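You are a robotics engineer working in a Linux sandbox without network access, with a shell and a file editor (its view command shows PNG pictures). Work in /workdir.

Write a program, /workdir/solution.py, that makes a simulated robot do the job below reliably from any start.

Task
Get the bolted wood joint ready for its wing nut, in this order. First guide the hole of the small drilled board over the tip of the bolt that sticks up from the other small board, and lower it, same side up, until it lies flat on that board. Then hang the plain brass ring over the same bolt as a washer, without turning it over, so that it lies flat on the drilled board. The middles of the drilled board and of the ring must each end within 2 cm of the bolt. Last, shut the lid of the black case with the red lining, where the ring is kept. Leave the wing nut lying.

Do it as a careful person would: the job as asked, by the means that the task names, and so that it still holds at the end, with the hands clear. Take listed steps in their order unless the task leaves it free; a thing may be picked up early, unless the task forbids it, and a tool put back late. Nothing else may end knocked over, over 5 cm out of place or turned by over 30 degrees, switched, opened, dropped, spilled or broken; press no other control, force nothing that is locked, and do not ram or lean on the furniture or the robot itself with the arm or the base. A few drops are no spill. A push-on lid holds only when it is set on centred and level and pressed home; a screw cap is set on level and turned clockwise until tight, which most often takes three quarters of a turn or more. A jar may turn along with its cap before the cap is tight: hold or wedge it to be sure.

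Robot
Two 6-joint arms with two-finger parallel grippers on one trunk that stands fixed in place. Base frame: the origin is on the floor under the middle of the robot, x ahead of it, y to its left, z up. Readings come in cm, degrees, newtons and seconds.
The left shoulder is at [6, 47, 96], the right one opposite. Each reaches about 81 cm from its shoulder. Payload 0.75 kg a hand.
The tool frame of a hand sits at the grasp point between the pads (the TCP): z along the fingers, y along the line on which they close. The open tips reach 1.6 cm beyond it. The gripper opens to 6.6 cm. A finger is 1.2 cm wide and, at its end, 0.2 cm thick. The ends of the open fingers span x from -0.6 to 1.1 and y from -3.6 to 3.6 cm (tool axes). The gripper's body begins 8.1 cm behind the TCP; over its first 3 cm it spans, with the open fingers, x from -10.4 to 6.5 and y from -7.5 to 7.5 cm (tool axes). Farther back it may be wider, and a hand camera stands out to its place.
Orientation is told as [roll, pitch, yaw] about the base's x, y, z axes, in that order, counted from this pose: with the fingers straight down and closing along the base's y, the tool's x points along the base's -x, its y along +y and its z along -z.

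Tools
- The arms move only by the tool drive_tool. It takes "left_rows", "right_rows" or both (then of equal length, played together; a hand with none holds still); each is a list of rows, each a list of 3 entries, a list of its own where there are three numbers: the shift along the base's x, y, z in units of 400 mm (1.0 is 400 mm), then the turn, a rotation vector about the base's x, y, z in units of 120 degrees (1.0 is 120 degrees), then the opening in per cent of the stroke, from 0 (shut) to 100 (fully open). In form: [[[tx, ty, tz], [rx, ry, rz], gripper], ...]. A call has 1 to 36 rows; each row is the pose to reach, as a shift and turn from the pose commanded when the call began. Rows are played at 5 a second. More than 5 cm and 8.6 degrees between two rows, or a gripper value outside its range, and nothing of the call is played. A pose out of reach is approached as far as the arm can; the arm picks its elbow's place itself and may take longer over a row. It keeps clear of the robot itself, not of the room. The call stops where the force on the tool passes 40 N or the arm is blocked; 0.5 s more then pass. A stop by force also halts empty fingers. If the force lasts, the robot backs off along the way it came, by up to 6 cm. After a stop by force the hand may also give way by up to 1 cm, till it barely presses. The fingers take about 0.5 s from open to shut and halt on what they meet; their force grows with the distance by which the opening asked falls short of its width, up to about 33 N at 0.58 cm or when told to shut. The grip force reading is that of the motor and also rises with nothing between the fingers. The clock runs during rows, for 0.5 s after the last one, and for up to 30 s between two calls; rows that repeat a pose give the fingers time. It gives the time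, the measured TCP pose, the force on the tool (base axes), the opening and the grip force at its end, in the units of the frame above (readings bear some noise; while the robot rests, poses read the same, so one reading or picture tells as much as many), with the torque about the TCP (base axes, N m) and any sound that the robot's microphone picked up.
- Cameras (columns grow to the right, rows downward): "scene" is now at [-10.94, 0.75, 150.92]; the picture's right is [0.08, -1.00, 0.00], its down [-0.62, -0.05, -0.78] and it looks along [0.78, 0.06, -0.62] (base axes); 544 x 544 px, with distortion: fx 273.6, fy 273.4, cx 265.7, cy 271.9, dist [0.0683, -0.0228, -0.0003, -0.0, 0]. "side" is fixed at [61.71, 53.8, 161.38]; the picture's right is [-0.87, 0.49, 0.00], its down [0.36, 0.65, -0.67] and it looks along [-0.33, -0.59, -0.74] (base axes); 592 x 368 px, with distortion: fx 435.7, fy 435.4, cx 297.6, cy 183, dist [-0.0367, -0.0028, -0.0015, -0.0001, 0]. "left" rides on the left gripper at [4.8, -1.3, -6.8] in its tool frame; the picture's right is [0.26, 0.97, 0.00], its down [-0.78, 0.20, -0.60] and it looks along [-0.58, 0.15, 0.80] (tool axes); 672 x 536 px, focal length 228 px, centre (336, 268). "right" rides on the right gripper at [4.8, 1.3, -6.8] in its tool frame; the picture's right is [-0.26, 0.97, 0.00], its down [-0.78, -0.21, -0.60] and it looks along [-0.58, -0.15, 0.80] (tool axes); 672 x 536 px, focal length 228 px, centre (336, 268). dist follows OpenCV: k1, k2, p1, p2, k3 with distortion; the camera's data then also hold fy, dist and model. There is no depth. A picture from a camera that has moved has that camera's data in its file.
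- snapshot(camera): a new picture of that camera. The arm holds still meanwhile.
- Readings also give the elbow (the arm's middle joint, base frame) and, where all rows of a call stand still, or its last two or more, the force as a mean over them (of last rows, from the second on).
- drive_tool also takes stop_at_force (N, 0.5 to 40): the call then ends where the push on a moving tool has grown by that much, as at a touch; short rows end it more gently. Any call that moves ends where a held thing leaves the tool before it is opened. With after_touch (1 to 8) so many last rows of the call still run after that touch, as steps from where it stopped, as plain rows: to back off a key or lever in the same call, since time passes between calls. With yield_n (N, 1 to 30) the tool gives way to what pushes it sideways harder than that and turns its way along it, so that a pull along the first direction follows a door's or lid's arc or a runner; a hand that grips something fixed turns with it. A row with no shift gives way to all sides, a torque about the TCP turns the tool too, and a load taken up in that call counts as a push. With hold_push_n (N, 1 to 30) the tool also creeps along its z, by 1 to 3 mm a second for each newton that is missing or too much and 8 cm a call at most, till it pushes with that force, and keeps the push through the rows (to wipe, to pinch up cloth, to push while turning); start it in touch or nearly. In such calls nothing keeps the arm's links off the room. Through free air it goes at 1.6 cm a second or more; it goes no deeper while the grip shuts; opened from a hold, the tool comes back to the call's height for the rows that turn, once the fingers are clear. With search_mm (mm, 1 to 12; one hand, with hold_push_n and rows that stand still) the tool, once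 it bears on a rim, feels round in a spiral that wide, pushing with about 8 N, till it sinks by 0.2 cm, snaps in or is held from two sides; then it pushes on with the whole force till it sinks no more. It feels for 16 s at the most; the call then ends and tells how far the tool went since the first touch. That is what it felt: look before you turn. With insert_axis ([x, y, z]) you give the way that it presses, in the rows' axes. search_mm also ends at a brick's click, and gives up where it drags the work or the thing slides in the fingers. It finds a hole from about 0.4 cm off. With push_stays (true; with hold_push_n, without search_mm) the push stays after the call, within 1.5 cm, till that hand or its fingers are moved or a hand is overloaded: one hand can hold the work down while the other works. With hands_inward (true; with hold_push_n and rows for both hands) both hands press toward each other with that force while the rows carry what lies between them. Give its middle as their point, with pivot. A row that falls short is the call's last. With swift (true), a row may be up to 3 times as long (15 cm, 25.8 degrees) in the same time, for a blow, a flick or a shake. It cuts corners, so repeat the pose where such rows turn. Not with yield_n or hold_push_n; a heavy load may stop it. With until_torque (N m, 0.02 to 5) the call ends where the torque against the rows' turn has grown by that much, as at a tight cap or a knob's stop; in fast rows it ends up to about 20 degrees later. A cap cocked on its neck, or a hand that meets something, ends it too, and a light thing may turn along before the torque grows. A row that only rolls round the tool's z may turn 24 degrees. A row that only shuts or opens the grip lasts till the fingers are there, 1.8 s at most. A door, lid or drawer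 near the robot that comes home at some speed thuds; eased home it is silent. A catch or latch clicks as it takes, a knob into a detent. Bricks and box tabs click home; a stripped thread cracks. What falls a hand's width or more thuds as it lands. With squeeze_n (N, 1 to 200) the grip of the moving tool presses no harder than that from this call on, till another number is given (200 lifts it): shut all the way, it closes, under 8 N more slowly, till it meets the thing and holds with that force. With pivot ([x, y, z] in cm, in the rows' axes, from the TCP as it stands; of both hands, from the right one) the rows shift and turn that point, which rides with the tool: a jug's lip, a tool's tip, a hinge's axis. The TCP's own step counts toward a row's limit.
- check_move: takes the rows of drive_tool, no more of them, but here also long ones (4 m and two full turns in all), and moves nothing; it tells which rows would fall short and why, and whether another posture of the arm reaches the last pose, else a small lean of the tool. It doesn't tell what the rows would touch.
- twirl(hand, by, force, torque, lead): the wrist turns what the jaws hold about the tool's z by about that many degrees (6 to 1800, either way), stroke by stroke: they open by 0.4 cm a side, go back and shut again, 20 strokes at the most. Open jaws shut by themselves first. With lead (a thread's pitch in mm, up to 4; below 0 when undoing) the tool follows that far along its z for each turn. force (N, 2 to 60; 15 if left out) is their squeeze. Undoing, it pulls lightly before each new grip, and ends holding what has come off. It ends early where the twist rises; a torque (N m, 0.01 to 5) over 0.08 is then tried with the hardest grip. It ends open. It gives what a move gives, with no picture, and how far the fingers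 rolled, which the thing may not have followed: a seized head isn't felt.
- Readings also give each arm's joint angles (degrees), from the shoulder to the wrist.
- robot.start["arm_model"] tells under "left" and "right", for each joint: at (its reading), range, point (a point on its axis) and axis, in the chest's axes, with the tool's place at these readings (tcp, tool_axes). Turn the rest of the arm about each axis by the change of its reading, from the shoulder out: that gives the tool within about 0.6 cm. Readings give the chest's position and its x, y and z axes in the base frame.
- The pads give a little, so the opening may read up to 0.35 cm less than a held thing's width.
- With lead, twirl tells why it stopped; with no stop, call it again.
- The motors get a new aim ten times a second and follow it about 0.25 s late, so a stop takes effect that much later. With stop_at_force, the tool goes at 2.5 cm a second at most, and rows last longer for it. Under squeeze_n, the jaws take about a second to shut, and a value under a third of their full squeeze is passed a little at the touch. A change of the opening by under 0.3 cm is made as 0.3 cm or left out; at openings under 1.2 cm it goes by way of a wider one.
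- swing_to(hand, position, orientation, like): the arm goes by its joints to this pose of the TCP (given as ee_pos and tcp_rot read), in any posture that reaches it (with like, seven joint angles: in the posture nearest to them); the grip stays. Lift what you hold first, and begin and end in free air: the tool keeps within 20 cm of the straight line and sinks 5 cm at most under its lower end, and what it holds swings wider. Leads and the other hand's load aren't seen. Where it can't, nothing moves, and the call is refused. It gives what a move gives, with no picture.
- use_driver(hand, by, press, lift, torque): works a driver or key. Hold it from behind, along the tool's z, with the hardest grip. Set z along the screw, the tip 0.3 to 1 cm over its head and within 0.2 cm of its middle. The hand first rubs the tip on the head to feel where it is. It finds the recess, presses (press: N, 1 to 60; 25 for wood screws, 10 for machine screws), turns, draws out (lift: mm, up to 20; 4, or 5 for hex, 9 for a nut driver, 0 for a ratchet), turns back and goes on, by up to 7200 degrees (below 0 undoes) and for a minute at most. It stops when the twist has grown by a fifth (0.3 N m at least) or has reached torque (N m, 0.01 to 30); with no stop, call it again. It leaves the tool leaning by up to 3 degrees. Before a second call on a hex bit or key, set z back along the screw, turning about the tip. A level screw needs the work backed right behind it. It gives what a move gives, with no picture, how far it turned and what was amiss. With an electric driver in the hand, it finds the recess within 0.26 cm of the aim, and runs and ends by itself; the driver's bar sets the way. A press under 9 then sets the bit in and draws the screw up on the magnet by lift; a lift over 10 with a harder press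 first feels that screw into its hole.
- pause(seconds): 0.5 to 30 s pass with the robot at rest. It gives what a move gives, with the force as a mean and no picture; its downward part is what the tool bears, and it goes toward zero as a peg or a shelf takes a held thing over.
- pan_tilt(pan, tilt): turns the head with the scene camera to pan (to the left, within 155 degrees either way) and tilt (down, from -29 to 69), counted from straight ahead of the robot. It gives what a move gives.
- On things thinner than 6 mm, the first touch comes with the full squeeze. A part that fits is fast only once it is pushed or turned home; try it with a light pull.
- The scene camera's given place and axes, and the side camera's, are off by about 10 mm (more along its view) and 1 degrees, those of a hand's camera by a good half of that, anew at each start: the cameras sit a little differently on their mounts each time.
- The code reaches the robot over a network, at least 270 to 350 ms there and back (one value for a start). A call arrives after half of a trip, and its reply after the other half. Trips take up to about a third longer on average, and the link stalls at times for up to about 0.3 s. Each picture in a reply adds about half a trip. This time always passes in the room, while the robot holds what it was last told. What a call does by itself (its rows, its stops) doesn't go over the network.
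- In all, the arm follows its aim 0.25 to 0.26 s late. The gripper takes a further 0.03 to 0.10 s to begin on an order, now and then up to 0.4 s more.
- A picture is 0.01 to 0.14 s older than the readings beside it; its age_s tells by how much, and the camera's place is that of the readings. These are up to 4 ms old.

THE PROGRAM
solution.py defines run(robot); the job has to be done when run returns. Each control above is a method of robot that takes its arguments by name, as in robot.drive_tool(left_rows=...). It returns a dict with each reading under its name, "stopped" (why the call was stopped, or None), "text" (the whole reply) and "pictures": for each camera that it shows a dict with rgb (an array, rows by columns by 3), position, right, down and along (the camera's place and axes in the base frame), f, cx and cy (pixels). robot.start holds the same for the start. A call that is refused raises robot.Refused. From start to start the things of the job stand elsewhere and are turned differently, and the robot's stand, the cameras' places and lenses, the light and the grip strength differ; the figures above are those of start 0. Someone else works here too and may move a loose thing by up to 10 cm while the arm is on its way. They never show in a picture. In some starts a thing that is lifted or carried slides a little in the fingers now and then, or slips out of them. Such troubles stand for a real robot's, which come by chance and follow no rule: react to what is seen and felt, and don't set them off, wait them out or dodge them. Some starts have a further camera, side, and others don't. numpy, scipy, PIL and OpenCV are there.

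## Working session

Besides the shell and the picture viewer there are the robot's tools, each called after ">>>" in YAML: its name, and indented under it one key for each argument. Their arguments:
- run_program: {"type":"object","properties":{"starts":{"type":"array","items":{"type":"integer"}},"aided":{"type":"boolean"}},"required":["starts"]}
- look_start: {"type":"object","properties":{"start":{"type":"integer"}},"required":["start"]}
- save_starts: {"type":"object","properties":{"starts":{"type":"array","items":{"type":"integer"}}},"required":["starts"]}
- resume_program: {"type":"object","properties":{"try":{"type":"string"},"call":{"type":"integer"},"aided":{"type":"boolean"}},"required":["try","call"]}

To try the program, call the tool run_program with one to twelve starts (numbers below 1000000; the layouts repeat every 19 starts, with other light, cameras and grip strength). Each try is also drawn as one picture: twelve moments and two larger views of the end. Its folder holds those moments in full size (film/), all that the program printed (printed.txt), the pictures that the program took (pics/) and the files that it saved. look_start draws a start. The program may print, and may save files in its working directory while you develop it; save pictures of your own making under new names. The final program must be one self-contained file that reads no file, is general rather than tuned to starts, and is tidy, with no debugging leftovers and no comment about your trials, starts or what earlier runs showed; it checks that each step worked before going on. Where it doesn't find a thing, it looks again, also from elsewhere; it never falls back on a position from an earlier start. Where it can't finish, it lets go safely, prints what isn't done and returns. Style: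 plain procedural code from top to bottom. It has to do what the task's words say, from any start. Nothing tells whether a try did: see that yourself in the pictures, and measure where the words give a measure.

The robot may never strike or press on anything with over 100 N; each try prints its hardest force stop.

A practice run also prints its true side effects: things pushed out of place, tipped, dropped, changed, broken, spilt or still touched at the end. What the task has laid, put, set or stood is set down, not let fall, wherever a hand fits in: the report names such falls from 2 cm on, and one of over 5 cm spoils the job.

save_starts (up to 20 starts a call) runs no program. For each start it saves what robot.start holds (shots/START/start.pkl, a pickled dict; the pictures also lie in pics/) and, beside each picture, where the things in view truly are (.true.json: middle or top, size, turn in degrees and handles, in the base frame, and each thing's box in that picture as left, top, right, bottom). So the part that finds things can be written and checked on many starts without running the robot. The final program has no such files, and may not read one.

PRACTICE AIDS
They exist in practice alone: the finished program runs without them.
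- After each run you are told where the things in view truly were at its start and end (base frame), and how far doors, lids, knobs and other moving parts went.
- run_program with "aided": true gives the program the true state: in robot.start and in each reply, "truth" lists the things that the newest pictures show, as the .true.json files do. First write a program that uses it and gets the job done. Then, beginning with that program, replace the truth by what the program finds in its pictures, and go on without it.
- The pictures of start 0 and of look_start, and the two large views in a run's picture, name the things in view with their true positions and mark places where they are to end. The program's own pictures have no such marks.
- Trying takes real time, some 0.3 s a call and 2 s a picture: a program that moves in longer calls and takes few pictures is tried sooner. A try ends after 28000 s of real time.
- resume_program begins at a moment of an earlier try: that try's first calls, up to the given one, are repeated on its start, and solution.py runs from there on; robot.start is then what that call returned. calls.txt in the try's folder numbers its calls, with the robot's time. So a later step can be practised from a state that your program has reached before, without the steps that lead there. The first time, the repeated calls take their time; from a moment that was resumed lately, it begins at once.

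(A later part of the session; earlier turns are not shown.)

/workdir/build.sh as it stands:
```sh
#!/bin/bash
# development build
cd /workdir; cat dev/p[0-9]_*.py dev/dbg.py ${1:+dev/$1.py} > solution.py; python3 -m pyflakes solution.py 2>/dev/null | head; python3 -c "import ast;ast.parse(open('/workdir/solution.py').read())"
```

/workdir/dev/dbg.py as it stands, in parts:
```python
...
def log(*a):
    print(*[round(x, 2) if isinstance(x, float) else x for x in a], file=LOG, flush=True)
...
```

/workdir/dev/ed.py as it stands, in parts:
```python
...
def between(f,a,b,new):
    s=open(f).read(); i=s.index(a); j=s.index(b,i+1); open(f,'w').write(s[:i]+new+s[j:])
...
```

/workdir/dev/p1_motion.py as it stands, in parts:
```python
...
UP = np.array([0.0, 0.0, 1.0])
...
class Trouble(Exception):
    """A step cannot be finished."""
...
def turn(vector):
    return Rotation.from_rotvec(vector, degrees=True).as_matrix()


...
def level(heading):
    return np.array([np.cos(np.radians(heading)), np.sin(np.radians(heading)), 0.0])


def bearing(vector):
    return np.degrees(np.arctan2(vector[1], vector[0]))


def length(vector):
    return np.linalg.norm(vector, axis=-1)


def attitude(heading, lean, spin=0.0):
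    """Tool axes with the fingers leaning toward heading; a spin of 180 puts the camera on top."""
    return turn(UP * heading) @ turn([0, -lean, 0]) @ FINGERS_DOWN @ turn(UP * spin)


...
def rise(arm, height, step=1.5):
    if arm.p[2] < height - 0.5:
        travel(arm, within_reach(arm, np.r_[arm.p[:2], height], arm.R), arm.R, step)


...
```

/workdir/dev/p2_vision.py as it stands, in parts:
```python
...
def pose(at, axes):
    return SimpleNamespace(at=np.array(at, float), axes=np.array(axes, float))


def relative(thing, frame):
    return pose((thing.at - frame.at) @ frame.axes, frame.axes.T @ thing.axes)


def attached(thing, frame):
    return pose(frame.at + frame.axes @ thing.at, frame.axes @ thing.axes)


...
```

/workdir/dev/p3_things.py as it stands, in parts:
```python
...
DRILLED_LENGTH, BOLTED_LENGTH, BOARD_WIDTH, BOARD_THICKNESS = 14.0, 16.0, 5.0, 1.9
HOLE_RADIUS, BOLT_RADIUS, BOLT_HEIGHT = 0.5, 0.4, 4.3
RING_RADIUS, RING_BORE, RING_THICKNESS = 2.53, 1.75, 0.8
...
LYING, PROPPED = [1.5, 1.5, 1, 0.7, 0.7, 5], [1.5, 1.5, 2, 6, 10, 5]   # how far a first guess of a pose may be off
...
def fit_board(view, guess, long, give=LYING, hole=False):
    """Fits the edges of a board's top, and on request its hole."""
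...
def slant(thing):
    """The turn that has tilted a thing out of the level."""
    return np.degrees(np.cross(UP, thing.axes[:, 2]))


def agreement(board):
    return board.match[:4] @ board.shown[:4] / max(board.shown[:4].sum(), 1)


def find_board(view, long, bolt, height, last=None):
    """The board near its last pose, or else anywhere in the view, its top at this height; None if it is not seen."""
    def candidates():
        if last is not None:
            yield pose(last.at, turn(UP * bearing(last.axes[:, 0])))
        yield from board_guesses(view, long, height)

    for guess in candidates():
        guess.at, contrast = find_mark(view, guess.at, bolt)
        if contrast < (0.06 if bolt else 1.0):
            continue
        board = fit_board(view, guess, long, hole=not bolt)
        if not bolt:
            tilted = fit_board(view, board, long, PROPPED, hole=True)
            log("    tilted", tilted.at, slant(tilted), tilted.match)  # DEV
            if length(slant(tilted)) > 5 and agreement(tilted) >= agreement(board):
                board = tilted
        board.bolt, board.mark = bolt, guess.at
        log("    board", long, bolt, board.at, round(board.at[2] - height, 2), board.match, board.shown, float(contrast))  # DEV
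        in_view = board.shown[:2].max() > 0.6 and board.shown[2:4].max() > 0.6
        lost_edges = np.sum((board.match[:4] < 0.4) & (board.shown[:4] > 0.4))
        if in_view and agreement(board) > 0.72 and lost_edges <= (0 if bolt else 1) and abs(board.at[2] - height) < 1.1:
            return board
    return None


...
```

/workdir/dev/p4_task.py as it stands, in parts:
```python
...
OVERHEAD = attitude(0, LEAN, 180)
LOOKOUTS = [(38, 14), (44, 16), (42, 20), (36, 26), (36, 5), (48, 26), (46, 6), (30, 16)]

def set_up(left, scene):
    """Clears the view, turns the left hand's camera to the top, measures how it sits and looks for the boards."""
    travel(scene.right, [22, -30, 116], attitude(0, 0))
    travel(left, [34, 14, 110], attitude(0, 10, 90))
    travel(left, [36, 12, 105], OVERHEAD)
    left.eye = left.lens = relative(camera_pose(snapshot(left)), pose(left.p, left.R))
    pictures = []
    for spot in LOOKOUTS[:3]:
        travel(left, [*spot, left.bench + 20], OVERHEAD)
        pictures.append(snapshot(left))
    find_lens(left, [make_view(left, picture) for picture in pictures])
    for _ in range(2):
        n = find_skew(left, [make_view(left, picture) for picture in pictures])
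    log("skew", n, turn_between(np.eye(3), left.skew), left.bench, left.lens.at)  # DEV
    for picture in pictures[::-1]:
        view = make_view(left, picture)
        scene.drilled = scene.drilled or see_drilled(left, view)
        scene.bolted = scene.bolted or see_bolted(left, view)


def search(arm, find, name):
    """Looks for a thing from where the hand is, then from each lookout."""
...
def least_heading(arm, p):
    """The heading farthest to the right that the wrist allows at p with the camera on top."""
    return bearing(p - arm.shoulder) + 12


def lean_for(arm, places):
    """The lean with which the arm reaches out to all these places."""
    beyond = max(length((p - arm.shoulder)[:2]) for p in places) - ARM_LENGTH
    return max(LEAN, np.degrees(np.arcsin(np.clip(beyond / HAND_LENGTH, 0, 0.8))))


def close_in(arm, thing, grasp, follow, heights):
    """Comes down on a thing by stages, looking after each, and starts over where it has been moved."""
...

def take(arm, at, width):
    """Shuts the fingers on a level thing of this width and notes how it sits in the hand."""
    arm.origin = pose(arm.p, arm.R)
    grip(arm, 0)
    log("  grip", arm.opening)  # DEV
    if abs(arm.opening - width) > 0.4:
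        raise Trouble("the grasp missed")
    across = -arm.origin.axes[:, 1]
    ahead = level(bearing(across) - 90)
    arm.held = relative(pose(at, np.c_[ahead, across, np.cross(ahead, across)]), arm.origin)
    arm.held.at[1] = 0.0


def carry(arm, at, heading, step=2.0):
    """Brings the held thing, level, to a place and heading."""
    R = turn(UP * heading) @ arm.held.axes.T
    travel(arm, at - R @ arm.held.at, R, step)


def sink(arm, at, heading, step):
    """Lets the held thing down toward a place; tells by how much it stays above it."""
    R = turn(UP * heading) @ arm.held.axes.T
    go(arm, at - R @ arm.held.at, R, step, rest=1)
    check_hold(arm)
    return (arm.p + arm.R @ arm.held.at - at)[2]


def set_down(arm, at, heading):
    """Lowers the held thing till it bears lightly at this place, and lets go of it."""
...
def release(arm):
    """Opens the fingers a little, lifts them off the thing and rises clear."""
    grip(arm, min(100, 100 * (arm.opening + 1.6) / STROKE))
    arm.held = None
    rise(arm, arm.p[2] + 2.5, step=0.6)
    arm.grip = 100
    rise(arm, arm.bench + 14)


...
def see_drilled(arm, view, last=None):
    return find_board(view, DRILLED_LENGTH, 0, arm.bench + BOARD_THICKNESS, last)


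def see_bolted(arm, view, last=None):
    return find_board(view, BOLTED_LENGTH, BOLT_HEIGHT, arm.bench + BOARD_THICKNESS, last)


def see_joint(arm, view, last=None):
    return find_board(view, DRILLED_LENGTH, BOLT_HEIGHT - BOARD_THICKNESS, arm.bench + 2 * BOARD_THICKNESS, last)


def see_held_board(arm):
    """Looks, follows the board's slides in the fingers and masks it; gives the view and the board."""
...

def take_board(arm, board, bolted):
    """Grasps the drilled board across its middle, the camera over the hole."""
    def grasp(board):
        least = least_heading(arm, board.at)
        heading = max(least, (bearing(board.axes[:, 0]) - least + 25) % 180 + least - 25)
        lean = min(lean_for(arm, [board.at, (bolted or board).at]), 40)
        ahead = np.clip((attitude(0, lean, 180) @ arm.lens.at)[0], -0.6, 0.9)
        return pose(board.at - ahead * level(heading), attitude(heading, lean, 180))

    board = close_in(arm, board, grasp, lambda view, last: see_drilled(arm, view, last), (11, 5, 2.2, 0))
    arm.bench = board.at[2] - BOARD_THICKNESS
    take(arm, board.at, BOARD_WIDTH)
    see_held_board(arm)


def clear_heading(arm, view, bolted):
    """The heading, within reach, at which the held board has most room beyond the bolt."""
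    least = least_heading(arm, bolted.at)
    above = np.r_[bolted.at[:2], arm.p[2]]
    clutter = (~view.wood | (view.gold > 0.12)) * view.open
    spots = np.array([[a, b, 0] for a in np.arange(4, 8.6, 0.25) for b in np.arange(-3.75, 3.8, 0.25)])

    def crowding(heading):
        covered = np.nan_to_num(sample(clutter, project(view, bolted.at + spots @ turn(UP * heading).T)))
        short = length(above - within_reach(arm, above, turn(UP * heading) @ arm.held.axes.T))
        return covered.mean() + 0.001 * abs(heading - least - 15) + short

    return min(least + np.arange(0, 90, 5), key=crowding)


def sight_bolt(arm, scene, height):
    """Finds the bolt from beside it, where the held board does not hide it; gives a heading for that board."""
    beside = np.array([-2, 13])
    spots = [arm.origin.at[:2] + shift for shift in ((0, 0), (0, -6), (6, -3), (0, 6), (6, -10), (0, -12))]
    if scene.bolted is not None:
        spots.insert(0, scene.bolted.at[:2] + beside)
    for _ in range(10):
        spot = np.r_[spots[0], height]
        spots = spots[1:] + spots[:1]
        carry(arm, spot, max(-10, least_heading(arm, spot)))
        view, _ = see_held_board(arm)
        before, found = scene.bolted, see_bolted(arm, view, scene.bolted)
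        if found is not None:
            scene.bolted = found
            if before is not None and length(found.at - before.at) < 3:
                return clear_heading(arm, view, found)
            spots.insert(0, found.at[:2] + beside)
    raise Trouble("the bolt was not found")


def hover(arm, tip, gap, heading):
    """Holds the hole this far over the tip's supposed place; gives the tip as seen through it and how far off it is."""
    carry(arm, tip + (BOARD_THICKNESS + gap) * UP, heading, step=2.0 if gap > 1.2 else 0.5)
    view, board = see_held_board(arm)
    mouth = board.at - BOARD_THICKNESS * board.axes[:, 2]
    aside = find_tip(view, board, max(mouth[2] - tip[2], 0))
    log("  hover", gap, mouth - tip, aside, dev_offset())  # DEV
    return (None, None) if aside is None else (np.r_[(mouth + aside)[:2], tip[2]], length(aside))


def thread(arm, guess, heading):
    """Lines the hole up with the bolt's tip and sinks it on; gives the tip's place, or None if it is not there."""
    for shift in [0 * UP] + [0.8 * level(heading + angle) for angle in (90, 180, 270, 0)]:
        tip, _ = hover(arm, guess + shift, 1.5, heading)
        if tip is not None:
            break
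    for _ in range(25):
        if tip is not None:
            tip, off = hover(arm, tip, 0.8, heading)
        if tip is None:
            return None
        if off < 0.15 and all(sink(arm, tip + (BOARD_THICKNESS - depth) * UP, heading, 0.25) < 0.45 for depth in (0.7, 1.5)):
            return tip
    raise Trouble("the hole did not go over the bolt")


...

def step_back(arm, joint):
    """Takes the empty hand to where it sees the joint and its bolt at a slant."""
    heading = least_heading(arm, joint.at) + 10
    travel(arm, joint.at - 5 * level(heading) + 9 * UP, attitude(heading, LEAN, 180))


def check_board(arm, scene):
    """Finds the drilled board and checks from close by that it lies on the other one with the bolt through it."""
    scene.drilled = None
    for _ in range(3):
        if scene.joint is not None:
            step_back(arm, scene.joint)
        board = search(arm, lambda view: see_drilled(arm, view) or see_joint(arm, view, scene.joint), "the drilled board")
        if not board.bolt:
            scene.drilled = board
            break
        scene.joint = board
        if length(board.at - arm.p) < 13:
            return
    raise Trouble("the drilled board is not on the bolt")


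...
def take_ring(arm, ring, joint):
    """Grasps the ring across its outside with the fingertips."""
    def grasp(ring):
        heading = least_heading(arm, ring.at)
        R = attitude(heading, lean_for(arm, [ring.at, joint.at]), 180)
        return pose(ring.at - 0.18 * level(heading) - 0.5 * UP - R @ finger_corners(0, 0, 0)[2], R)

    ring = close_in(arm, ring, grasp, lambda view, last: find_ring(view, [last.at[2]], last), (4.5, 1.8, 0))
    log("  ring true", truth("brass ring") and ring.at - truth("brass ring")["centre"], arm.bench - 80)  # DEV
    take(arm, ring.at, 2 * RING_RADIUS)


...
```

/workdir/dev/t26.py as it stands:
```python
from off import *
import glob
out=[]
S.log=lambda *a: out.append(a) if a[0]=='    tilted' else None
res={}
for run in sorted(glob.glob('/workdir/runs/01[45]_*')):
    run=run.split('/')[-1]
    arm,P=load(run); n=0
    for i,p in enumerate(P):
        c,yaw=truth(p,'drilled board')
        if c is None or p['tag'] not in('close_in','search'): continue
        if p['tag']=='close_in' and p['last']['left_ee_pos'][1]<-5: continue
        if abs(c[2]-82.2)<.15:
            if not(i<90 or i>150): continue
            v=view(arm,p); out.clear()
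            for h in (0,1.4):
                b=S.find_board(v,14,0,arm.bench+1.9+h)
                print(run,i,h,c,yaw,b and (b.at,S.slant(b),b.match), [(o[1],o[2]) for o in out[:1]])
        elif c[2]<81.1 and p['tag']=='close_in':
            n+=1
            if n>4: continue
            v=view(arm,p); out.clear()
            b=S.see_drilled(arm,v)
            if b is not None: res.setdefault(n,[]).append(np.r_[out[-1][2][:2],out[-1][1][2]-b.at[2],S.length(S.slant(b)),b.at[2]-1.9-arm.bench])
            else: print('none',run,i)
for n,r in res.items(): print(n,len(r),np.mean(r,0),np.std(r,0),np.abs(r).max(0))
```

View /workdir/v/a.png

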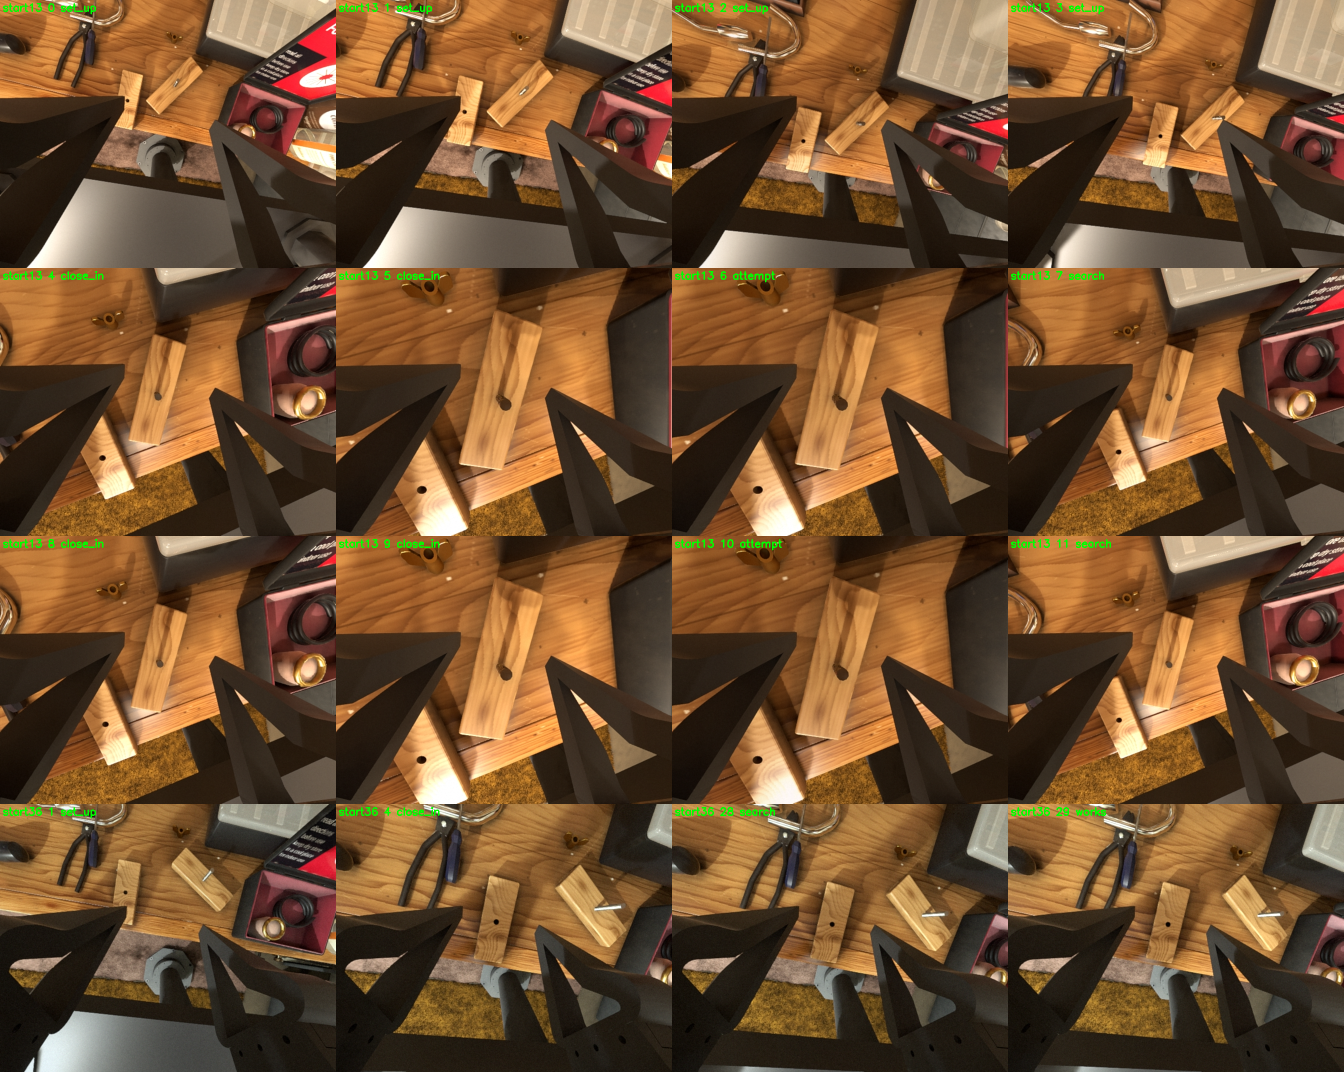

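```bash
cd /workdir; cp dev/p4_task.py dev/old_p4_015.txt; python3 - <<'E'
import sys; sys.path.insert(0,'dev'); from ed import *
sub(P3,"""            yield pose(last.at, turn(UP * bearing(last.axes[:, 0])))
""","""            yield pose(last.at, last.axes)
""")
between(P3,"        if not bolt:\n            tilted","        board.bolt, board.mark","""        board.axes = turn(UP * bearing(board.axes[:, 0]))
        if not bolt:
            tilted = fit_board(view, pose(board.at, guess.axes), long, PROPPED, hole=True)
            log("    tilted", tilted.at, slant(tilted), tilted.match)  # DEV
            if length(slant(tilted)) > 5 and agreement(tilted) > 0.8:
                board = tilted
""")
sub(P4,"LOOKOUTS = [(38, 14), (44, 16), (42, 20), (36, 26), (36, 5), (48, 26), (46, 6), (30, 16)]",
"SURVEY = [(38, 14), (44, 16), (42, 20)]\nLOOKOUTS = [(31, 16), (38, 14), (30, 6), (44, 16), (32, 26), (38, 4), (46, 26), (46, 6)]")
sub(P4,"for spot in LOOKOUTS[:3]:","for spot in SURVEY:")
sub(P4,"def take(arm, at, width):\n    \"\"\"Shuts the fingers on a level thing","def take(arm, thing, width):\n    \"\"\"Shuts the fingers on a thing")
sub(P4,"""    ahead = level(bearing(across) - 90)
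    arm.held = relative(pose(at, np.c_[ahead, across, np.cross(ahead, across)]), arm.origin)
""","""    ahead = np.cross(across, thing.axes[:, 2])
    ahead /= length(ahead)
    arm.held = relative(pose(thing.at, np.c_[ahead, across, np.cross(ahead, across)]), arm.origin)
""")
sub(P4,"take(arm, ring.at, 2 * RING_RADIUS)","take(arm, pose(ring.at, np.eye(3)), 2 * RING_RADIUS)")
sub(P4,"    rise(arm, arm.bench + 14)\n","    rise(arm, max(arm.p[2] + 1, arm.bench + 14))\n")
sub(P4,"def see_bolted(","""def see_propped(arm, view, last=None):
    return find_board(view, DRILLED_LENGTH, 0, arm.bench + 1.75 * BOARD_THICKNESS, last)


def see_bolted(""")
between(P4,"def take_board(","def clear_heading(",'''def take_board(arm, board, bolted):
    """Grasps the drilled board across its middle, the camera over the hole."""
    def grasp(board):
        least = least_heading(arm, board.at)
        heading = max(least, (bearing(board.axes[:, 0]) - least + 25) % 180 + least - 25)
        lean = min(lean_for(arm, [board.at, bolted.at]), 40)
        ahead = np.clip((attitude(0, lean, 180) @ arm.lens.at)[0], -0.6, 0.9)
        return attached(pose(-ahead * level(heading), attitude(heading, lean, 180)), pose(board.at, turn(slant(board))))

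    def follow(view, last):
        return see_drilled(arm, view, last) or see_propped(arm, view, last)

    board = close_in(arm, board, grasp, follow, (11, 5, 2.2, 0))
    if length(slant(board)) < 1 and board.at[2] < arm.bench + 1.55 * BOARD_THICKNESS:
        arm.bench = board.at[2] - BOARD_THICKNESS
    take(arm, board, BOARD_WIDTH)
    see_held_board(arm)


''')
between(P4,"def sight_bolt(","def hover(",'''def sight_bolt(arm, scene, height):
    """Finds the bolt from beside it, where the held board does not hide it; gives a heading for that board."""
    for shift in ([-2, 13, 0], [-2, 13, 0], [-7, 13, 2], [-7, 7, 7], [-2, 17, 7], [-2, 13, 0]):
        spot = np.r_[scene.bolted.at[:2], height] + shift
        carry(arm, spot, max(-10, least_heading(arm, spot)))
        view, _ = see_held_board(arm)
        before, found = scene.bolted, see_bolted(arm, view, scene.bolted)
        if found is not None:
            scene.bolted = found
            if length(found.at - before.at) < 3:
                return clear_heading(arm, view, found)
    scene.bolted = None
    raise Trouble("the bolt was lost from sight")


''')
between(P4,"def thread(","def step_back(",'''def spot_tip(arm, guess, heading):
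    """Peers through the hole at and round the tip's supposed place; gives its true place, or None."""
    sight = turn(UP * heading) @ relative(arm.lens, arm.held).at
    middle = guess + sight * [1, 1, 0] * (BOARD_THICKNESS / 2 + 2.0) / sight[2]
    for shift in [0 * UP] + [0.8 * level(heading + angle) for angle in (90, 180, 270, 0)]:
        tip, _ = hover(arm, middle + shift, 2.0, heading)
        if tip is not None:
            return tip
    return None


def thread(arm, guess, heading):
    """Lines the hole up with the bolt's tip and sinks it on; gives the tip's place, or None if it is not there."""
    tip = None
    for _ in range(25):
        guess = spot_tip(arm, guess, heading) if tip is None else tip
        if guess is None:
            return None
        tip, off = hover(arm, guess, 0.9, heading)
        if off < 0.15 and all(sink(arm, tip + (BOARD_THICKNESS - depth) * UP, heading, 0.25) < 0.45 for depth in (0.7, 1.5)):
            return tip
    raise Trouble("the hole did not go over the bolt")


def mount_board(arm, scene):
    """Puts the drilled board over the bolt."""
    scene.bolted = scene.bolted or search(arm, lambda view: see_bolted(arm, view), "the board with the bolt")
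    scene.drilled = scene.drilled or search(arm, lambda view: see_drilled(arm, view), "the drilled board")
    take_board(arm, scene.drilled, scene.bolted)
    top = arm.bench + BOARD_THICKNESS
    height = top + BOLT_HEIGHT + BOARD_THICKNESS + 2.1
    rise(arm, height)
    for _ in range(4):
        heading = sight_bolt(arm, scene, height)
        log("bolt", scene.bolted.at, scene.bolted.mark, heading)  # DEV
        tip = thread(arm, np.r_[scene.bolted.mark[:2], top + BOLT_HEIGHT], heading)
        if tip is not None:
            scene.joint = pose(np.r_[tip[:2], top + BOARD_THICKNESS], turn(UP * heading))
            return set_down(arm, scene.joint.at, heading)
        rise(arm, height)
    raise Trouble("the bolt did not show through the hole")


''')
sub(P4,"return (None, None) if aside is None","return (None, np.inf) if aside is None")
sub(P4,'''        board = search(arm, lambda view: see_drilled(arm, view) or see_joint(arm, view, scene.joint), "the drilled board")
''','''        board = search(arm, see_anywhere, "the drilled board")
''')
sub(P4,'''    scene.drilled = None
    for _ in range(3):
''','''    def see_anywhere(view):
        return see_drilled(arm, view) or see_joint(arm, view, scene.joint) or see_propped(arm, view)

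    scene.drilled = None
    for _ in range(3):
''')
E
python3 dev/t26.py
```

```text
none 014_start16 5
015_start36 81 0 [49.9 14.  82.2] -115.0 None []
015_start36 81 1.4 [49.9 14.  82.2] -115.0 None []
015_start36 82 0 [49.9 14.  82.2] -115.0 (array([49.22, 14.5 , 82.55]), array([-5.26, -7.46,  0.  ]), array([1.  , 1.  , 1.  , 1.  , 0.83])) [(array([49.22, 14.5 , 82.55]), array([-5.26, -7.46,  0.  ]))]
015_start36 82 1.4 [49.9 14.  82.2] -115.0 (array([49.22, 14.5 , 82.54]), array([-5.26, -7.46,  0.  ]), array([1.  , 1.  , 1.  , 1.  , 0.83])) [(array([49.22, 14.5 , 82.55]), array([-5.26, -7.46,  0.  ]))]
015_start36 83 0 [49.9 14.  82.2] -115.0 (array([49.45, 14.33, 82.6 ]), array([-6.02, -9.84,  0.  ]), array([1.  , 1.  , 1.  , 1.  , 0.75])) [(array([49.45, 14.33, 82.6 ]), array([-6.02, -9.84,  0.  ]))]
015_start36 83 1.4 [49.9 14.  82.2] -115.0 (array([49.44, 14.33, 82.6 ]), array([-5.96, -9.84,  0.  ]), array([1.  , 1.  , 1.  , 1.  , 0.75])) [(array([49.45, 14.33, 82.6 ]), array([-6.02, -9.84,  0.  ]))]
015_start36 84 0 [49.9 14.  82.2] -115.0 None [(array([49.52, 14.3 , 82.66]), array([-5.31, -8.46,  0.  ]))]
015_start36 84 1.4 [49.9 14.  82.2] -115.0 (array([49.52, 14.31, 82.67]), array([-5.26, -8.5 ,  0.  ]), array([1.  , 1.  , 1.  , 0.67, 0.92])) [(array([49.52, 14.3 , 82.66]), array([-5.31, -8.46,  0.  ]))]
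015_start36 85 0 [49.9 14.  82.2] -115.0 None [(array([49.43, 14.33, 82.8 ]), array([-4.43, -9.99,  0.  ]))]
015_start36 85 1.4 [49.9 14.  82.2] -115.0 (array([49.44, 14.32, 82.79]), array([-4.53, -9.91,  0.  ]), array([1.  , 1.  , 1.  , 1.  , 0.67])) [(array([49.43, 14.33, 82.8 ]), array([-4.43, -9.99,  0.  ]))]
015_start36 86 0 [49.9 14.  82.2] -115.0 (array([49.22, 14.61, 82.44]), array([-5.22, -7.61,  0.  ]), array([1.  , 1.  , 1.  , 0.83, 0.67])) [(array([49.22, 14.61, 82.44]), array([-5.22, -7.61,  0.  ]))]
015_start36 86 1.4 [49.9 14.  82.2] -115.0 (array([49.22, 14.61, 82.44]), array([-5.22, -7.62,  0.  ]), array([1.  , 1.  , 1.  , 0.83, 0.67])) [(array([49.22, 14.61, 82.44]), array([-5.22, -7.61,  0.  ]))]
015_start36 87 0 [49.9 14.  82.2] -115.0 None []
015_start36 87 1.4 [49.9 14.  82.2] -115.0 None []
015_start36 88 0 [49.9 14.  82.2] -115.0 None []
015_start36 88 1.4 [49.9 14.  82.2] -115.0 None []
015_start36 89 0 [49.9 14.  82.2] -115.0 None []
015_start36 89 1.4 [49.9 14.  82.2] -115.0 None []
015_start36 151 0 [49.9 14.  82.2] -115.0 None [(array([50.45, 10.79, 82.85]), array([-0.5 ,  5.13,  0.  ]))]
015_start36 151 1.4 [49.9 14.  82.2] -115.0 None [(array([50.45, 10.79, 82.85]), array([-0.5 ,  5.13,  0.  ]))]
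015_start36 152 0 [49.9 14.  82.2] -115.0 (array([49.22, 14.5 , 82.58]), array([-5.25, -7.63,  0.  ]), array([1.  , 1.  , 1.  , 1.  , 0.83])) [(array([49.22, 14.5 , 82.58]), array([-5.25, -7.63,  0.  ]))]
015_start36 152 1.4 [49.9 14.  82.2] -115.0 (array([49.22, 14.5 , 82.58]), array([-5.25, -7.62,  0.  ]), array([1.  , 1.  , 1.  , 1.  , 0.83])) [(array([49.22, 14.5 , 82.58]), array([-5.25, -7.63,  0.  ]))]
015_start36 153 0 [49.9 14.  82.2] -115.0 (array([49.44, 14.34, 82.54]), array([-5.72, -9.84,  0.  ]), array([1.  , 1.  , 1.  , 0.5 , 0.75])) [(array([49.44, 14.34, 82.54]), array([-5.72, -9.84,  0.  ]))]
015_start36 153 1.4 [49.9 14.  82.2] -115.0 (array([49.42, 14.35, 82.57]), array([-6.45, -9.42,  0.  ]), array([1.  , 1.  , 1.  , 0.33, 0.75])) [(array([49.44, 14.34, 82.54]), array([-5.72, -9.84,  0.  ]))]
015_start36 154 0 [49.9 14.  82.2] -115.0 None [(array([49.52, 14.35, 82.73]), array([-3.92, -9.09,  0.  ]))]
015_start36 154 1.4 [49.9 14.  82.2] -115.0 (array([49.52, 14.35, 82.73]), array([-3.91, -9.09,  0.  ]), array([1.  , 1.  , 1.  , 1.  , 0.83])) [(array([49.52, 14.35, 82.73]), array([-3.92, -9.09,  0.  ]))]
015_start36 155 0 [49.9 14.  82.2] -115.0 None [(array([49.46, 14.37, 82.79]), array([-4.92, -9.87,  0.  ]))]
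015_start36 155 1.4 [49.9 14.  82.2] -115.0 (array([49.46, 14.37, 82.8 ]), array([-4.92, -9.84,  0.  ]), array([1.  , 1.  , 1.  , 0.83, 0.58])) [(array([49.46, 14.37, 82.79]), array([-4.92, -9.87,  0.  ]))]
015_start36 156 0 [49.9 14.  82.2] -115.0 (array([49.24, 14.61, 82.45]), array([-5.12, -7.51,  0.  ]), array([1.  , 1.  , 1.  , 0.83, 0.67])) [(array([49.24, 14.61, 82.45]), array([-5.12, -7.51,  0.  ]))]
015_start36 156 1.4 [49.9 14.  82.2] -115.0 (array([49.24, 14.61, 82.45]), array([-5.12, -7.51,  0.  ]), array([1.  , 1.  , 1.  , 0.83, 0.67])) [(array([49.24, 14.61, 82.45]), array([-5.12, -7.51,  0.  ]))]
1 24 [-0.55 -0.5  -0.    0.   -0.23] [0.82 0.54 0.01 0.   0.19] [2.53 1.54 0.02 0.   0.63]
2 23 [ 0.1   0.02  0.01  0.   -0.23] [1.07 0.72 0.03 0.   0.17] [4.46 2.14 0.16 0.   0.62]
3 24 [ 0.25 -0.15 -0.    0.   -0.21] [0.52 0.59 0.   0.   0.16] [1.15 1.49 0.01 0.   0.56]
4 24 [ 0.55 -0.04 -0.    0.   -0.2 ] [0.82 0.79 0.   0.   0.15] [3.2  1.83 0.   0.   0.55]
```

```bash
cd /workdir; ./build.sh; wc -l solution.py; df -h . | tail -1; du -sh runs
```

```text
1132 solution.py
/dev/vda        252G  4.2G   77G   6% /
2.7G	runs
```

>>> run_program:
  starts: [34,36,31,32,35,37,38,39,40,41,42,43]
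  aided: true

```text
start 34: the program ran to its end; ended at 167 s after 103 calls; force stops 0; side effects: none; picture: runs/016_start34/film.png
truly, at the start (base frame, cm): drilled board middle [53.3, 19.4, 80.9], turned -90.0 degrees; board with bolt middle [41.2, 5.6, 83.1], turned 93.0 degrees; brass ring middle [37.9, -10.3, 85.4], turned -90.0 degrees; red-lined case lid middle [52.7, -15.4, 92.2], turned to 104.0 degrees (shut 0.0, open 104.0); cleaner spray trigger middle [41.7, -30.1, 102.6], turned to -0.0 degrees (shut 0.0, open 22.0); weed control spray trigger middle [50.9, -29.5, 102.6], turned to -0.0 degrees (shut 0.0, open 22.0); cleaner spray bottle middle [39.3, -32.8, 93.5], turned -132.0 degrees; buffing pad middle [37.9, -10.3, 82.9], turned -90.0 degrees; weed control spray bottle middle [48.5, -32.2, 93.5], turned -132.0 degrees; red-lined case middle [42.0, -14.8, 82.5], turned -93.0 degrees; coiled black cable middle [43.8, -18.4, 81.6]; glue bottle cap middle [30.8, -48.3, 91.1], turned -150.0 degrees; glue bottle middle [30.8, -48.3, 86.2], turned -150.0 degrees; wing nut middle [57.0, 13.0, 81.0], turned -90.0 degrees; putty tin middle [41.3, -53.5, 90.8], turned -150.0 degrees; small screwdriver middle [52.7, 31.2, 82.0], turned -2.0 degrees
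truly, at the end (base frame, cm): drilled board middle [41.4, 5.7, 82.8], turned -113.0 degrees; board with bolt middle [41.4, 5.7, 83.1], turned 93.0 degrees; brass ring middle [41.8, 5.6, 84.2], turned -77.0 degrees; red-lined case lid middle [41.9, -14.8, 86.2], turned to -0.0 degrees (shut 0.0, open 104.0); buffing pad middle [38.0, -10.3, 82.9], turned -90.0 degrees; cleaner spray trigger middle [41.7, -30.1, 102.6], turned to -0.0 degrees (shut 0.0, open 22.0); red-lined case middle [42.0, -14.8, 82.5], turned -93.0 degrees; coiled black cable middle [43.8, -18.5, 81.6]; cleaner spray bottle middle [39.3, -32.8, 93.5], turned -132.0 degrees; weed control spray trigger middle [50.9, -29.5, 102.6], turned to -0.0 degrees (shut 0.0, open 22.0); weed control spray bottle middle [48.5, -32.2, 93.5], turned -132.0 degrees; small screwdriver middle [52.7, 31.2, 82.0], turned -2.0 degrees; wing nut middle [57.0, 13.0, 81.0], turned -90.0 degrees; pliers handle middle [48.7, 33.6, 80.4], turned to 0.0 degrees (shut 0.0, open 30.0); 50 mm bolt middle [59.9, -16.6, 80.9], turned -75.0 degrees; pliers middle [48.5, 35.5, 80.4], turned -12.0 degrees
truly, parts that move: red-lined case lid turns from 0 (shut) to 104 (open) degrees: 104 at the start, -0 to 104 on the way, -0 at the end; cleaner spray trigger turns from 0 (shut) to 22 (open) degrees: -0 at the start, -0 to -0 on the way, -0 at the end; weed control spray trigger turns from 0 (shut) to 22 (open) degrees: -0 at the start, -0 to -0 on the way, -0 at the end; pliers handle turns from 0 (shut) to 30 (open) degrees: 0 at the start, 0 to 0 on the way, 0 at the end; oilstone box lid turns from 0 (shut) to 108 (open) degrees: 108 at the start, 108 to 108 on the way, 108 at the end; smoked plastic case lid turns from 0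 (shut) to 100 (open) degrees: -0 at the start, -0 to -0 on the way, -0 at the end; clear storage box lid turns from 0 (shut) to 100 (open) degrees: -0 at the start, -0 to -0 on the way, -0 at the end; parts organiser lid turns from 0 (shut) to 92 (open) degrees: -0 at the start, -0 to -0 on the way, -0 at the end

start 36: the program ran to its end; ended at 161 s after 95 calls; force stops 0; side effects: none; picture: runs/016_start36/film.png
truly, at the start (base frame, cm): drilled board middle [45.7, 23.2, 80.9], turned -90.0 degrees; board with bolt middle [51.9, 5.9, 83.1], turned -123.0 degrees; brass ring middle [42.9, -10.3, 85.4], turned -90.0 degrees; red-lined case lid middle [57.7, -15.4, 92.2], turned to 104.0 degrees (shut 0.0, open 104.0); cleaner spray trigger middle [46.7, -30.1, 102.6], turned to -0.0 degrees (shut 0.0, open 22.0); buffing pad middle [42.9, -10.3, 82.9], turned -90.0 degrees; cleaner spray bottle middle [44.3, -32.8, 93.5], turned -132.0 degrees; weed control spray trigger middle [55.9, -29.5, 102.6], turned to -0.0 degrees (shut 0.0, open 22.0); red-lined case middle [47.0, -14.8, 82.5], turned -93.0 degrees; coiled black cable middle [48.8, -18.4, 81.6]; weed control spray bottle middle [53.5, -32.2, 93.5], turned -132.0 degrees; glue bottle cap middle [35.8, -48.3, 91.1], turned -150.0 degrees
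truly, at the end (base frame, cm): drilled board middle [51.9, 5.8, 82.8], turned -121.0 degrees; board with bolt middle [51.8, 5.8, 83.1], turned -123.0 degrees; brass ring middle [52.1, 6.0, 84.2], turned -76.0 degrees; red-lined case lid middle [46.8, -14.9, 86.2], turned to -0.0 degrees (shut 0.0, open 104.0); buffing pad middle [42.7, -10.4, 82.9], turned -89.0 degrees; red-lined case middle [46.9, -14.9, 82.5], turned -92.0 degrees; cleaner spray trigger middle [46.7, -30.1, 102.6], turned to -0.0 degrees (shut 0.0, open 22.0); coiled black cable middle [48.7, -18.5, 81.6]; cleaner spray bottle middle [44.3, -32.8, 93.5], turned -132.0 degrees; weed control spray trigger middle [55.9, -29.5, 102.6], turned to -0.0 degrees (shut 0.0, open 22.0); weed control spray bottle middle [53.5, -32.2, 93.5], turned -132.0 degrees; small screwdriver middle [57.7, 31.2, 82.0], turned -2.0 degrees; wing nut middle [62.0, 13.0, 81.0], turned -90.0 degrees; pliers handle middle [53.7, 33.6, 80.4], turned to 0.0 degrees (shut 0.0, open 30.0); 50 mm bolt middle [64.9, -16.6, 80.9], turned -75.0 degrees; pliers middle [53.5, 35.5, 80.4], turned -12.0 degrees
truly, parts that move: red-lined case lid turns from 0 (shut) to 104 (open) degrees: 104 at the start, -0 to 104 on the way, -0 at the end; cleaner spray trigger turns from 0 (shut) to 22 (open) degrees: -0 at the start, -0 to -0 on the way, -0 at the end; weed control spray trigger turns from 0 (shut) to 22 (open) degrees: -0 at the start, -0 to -0 on the way, -0 at the end; pliers handle turns from 0 (shut) to 30 (open) degrees: 0 at the start, 0 to 0 on the way, 0 at the end; oilstone box lid turns from 0 (shut) to 108 (open) degrees: 108 at the start, 108 to 108 on the way, 108 at the end; parts organiser lid turns from 0 (shut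) to 92 (open) degrees: -0 at the start, -0 to -0 on the way, -0 at the end; smoked plastic case lid turns from 0 (shut) to 100 (open) degrees: -0 at the start, -0 to -0 on the way, -0 at the end; clear storage box lid turns from 0 (shut) to 100 (open) degrees: -0 at the start, -0 to -0 on the way, -0 at the end

start 31: the program ran to its end; ended at 189 s after 117 calls; force stops 0; side effects: none; picture: runs/016_start31/film.png
truly, at the start (base frame, cm): drilled board middle [38.7, 23.9, 80.9], turned -90.0 degrees; board with bolt middle [42.4, 7.1, 83.1], turned -72.0 degrees; brass ring middle [37.9, -10.3, 85.4], turned -90.0 degrees; red-lined case lid middle [52.7, -15.4, 92.2], turned to 104.0 degrees (shut 0.0, open 104.0); cleaner spray trigger middle [41.7, -30.1, 102.6], turned to -0.0 degrees (shut 0.0, open 22.0); weed control spray trigger middle [50.9, -29.5, 102.6], turned to -0.0 degrees (shut 0.0, open 22.0); cleaner spray bottle middle [39.3, -32.8, 93.5], turned -132.0 degrees; buffing pad middle [37.9, -10.3, 82.9], turned -90.0 degrees; red-lined case middle [42.0, -14.8, 82.5], turned -93.0 degrees; weed control spray bottle middle [48.5, -32.2, 93.5], turned -132.0 degrees; coiled black cable middle [43.8, -18.4, 81.6]; glue bottle cap middle [30.8, -48.3, 91.1], turned -150.0 degrees; smoked plastic case lid middle [69.9, -12.1, 104.3], turned to -0.0 degrees (shut 0.0, open 100.0); glue bottle middle [30.8, -48.3, 86.2], turned -150.0 degrees; smoked plastic case middle [70.0, -12.1, 101.0], turned -90.0 degrees; wing nut middle [57.0, 13.0, 81.0], turned -90.0 degrees
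truly, at the end (base frame, cm): drilled board middle [42.6, 7.1, 82.8], turned -111.0 degrees; board with bolt middle [42.5, 7.2, 83.1], turned -72.0 degrees; brass ring middle [42.8, 7.1, 84.2], turned -71.0 degrees; red-lined case lid middle [42.1, -14.7, 86.2], turned to -0.0 degrees (shut 0.0, open 104.0); buffing pad middle [38.1, -10.1, 82.9], turned -90.0 degrees; cleaner spray trigger middle [41.7, -30.1, 102.6], turned to -0.0 degrees (shut 0.0, open 22.0); red-lined case middle [42.1, -14.7, 82.5], turned -93.0 degrees; coiled black cable middle [43.9, -18.3, 81.6]; cleaner spray bottle middle [39.3, -32.8, 93.5], turned -132.0 degrees; weed control spray trigger middle [50.9, -29.5, 102.6], turned to -0.0 degrees (shut 0.0, open 22.0); weed control spray bottle middle [48.5, -32.2, 93.5], turned -132.0 degrees; small screwdriver middle [52.7, 31.2, 82.0], turned -2.0 degrees; wing nut middle [57.0, 13.0, 81.0], turned -90.0 degrees; pliers handle middle [48.7, 33.6, 80.4], turned to 0.0 degrees (shut 0.0, open 30.0); pliers middle [48.5, 35.5, 80.4], turned -12.0 degrees; bent chrome tube middle [57.6, 30.3, 81.1], turned -106.0 degrees
truly, parts that move: red-lined case lid turns from 0 (shut) to 104 (open) degrees: 104 at the start, 0 to 104 on the way, -0 at the end; cleaner spray trigger turns from 0 (shut) to 22 (open) degrees: -0 at the start, -0 to -0 on the way, -0 at the end; weed control spray trigger turns from 0 (shut) to 22 (open) degrees: -0 at the start, -0 to -0 on the way, -0 at the end; smoked plastic case lid turns from 0 (shut) to 100 (open) degrees: -0 at the start, -0 to -0 on the way, -0 at the end; pliers handle turns from 0 (shut) to 30 (open) degrees: 0 at the start, 0 to 0 on the way, 0 at the end; parts organiser lid turns from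 0 (shut) to 92 (open) degrees: -0 at the start, -0 to -0 on the way, -0 at the end; clear storage box lid turns from 0 (shut) to 100 (open) degrees: -0 at the start, -0 to -0 on the way, -0 at the end
mount_board: the thing slipped out of the fingers
check_board: the drilled board is not on the bolt

start 32: the program ran to its end; ended at 157 s after 96 calls; force stops 0; side effects: none; picture: runs/016_start32/film.png
truly, at the start (base frame, cm): drilled board middle [39.1, 20.9, 80.9], turned -90.0 degrees; board with bolt middle [45.7, 10.2, 83.1], turned -33.0 degrees; brass ring middle [37.9, -10.3, 85.4], turned -90.0 degrees; red-lined case lid middle [52.7, -15.4, 92.2], turned to 104.0 degrees (shut 0.0, open 104.0); cleaner spray trigger middle [41.7, -30.1, 102.6], turned to -0.0 degrees (shut 0.0, open 22.0); buffing pad middle [37.9, -10.3, 82.9], turned -90.0 degrees; weed control spray trigger middle [50.9, -29.5, 102.6], turned to -0.0 degrees (shut 0.0, open 22.0); cleaner spray bottle middle [39.3, -32.8, 93.5], turned -132.0 degrees; red-lined case middle [42.0, -14.8, 82.5], turned -93.0 degrees; coiled black cable middle [43.8, -18.4, 81.6]; weed control spray bottle middle [48.5, -32.2, 93.5], turned -132.0 degrees; glue bottle cap middle [30.8, -48.3, 91.1], turned -150.0 degrees; wing nut middle [57.0, 13.0, 81.0], turned -90.0 degrees; 30 mm bolt middle [59.6, 3.0, 80.9], turned -75.0 degrees; small screwdriver middle [52.7, 31.2, 82.0], turned -2.0 degrees; smoked plastic case lid middle [69.9, -12.2, 104.3], turned to -0.0 degrees (shut 0.0, open 100.0)
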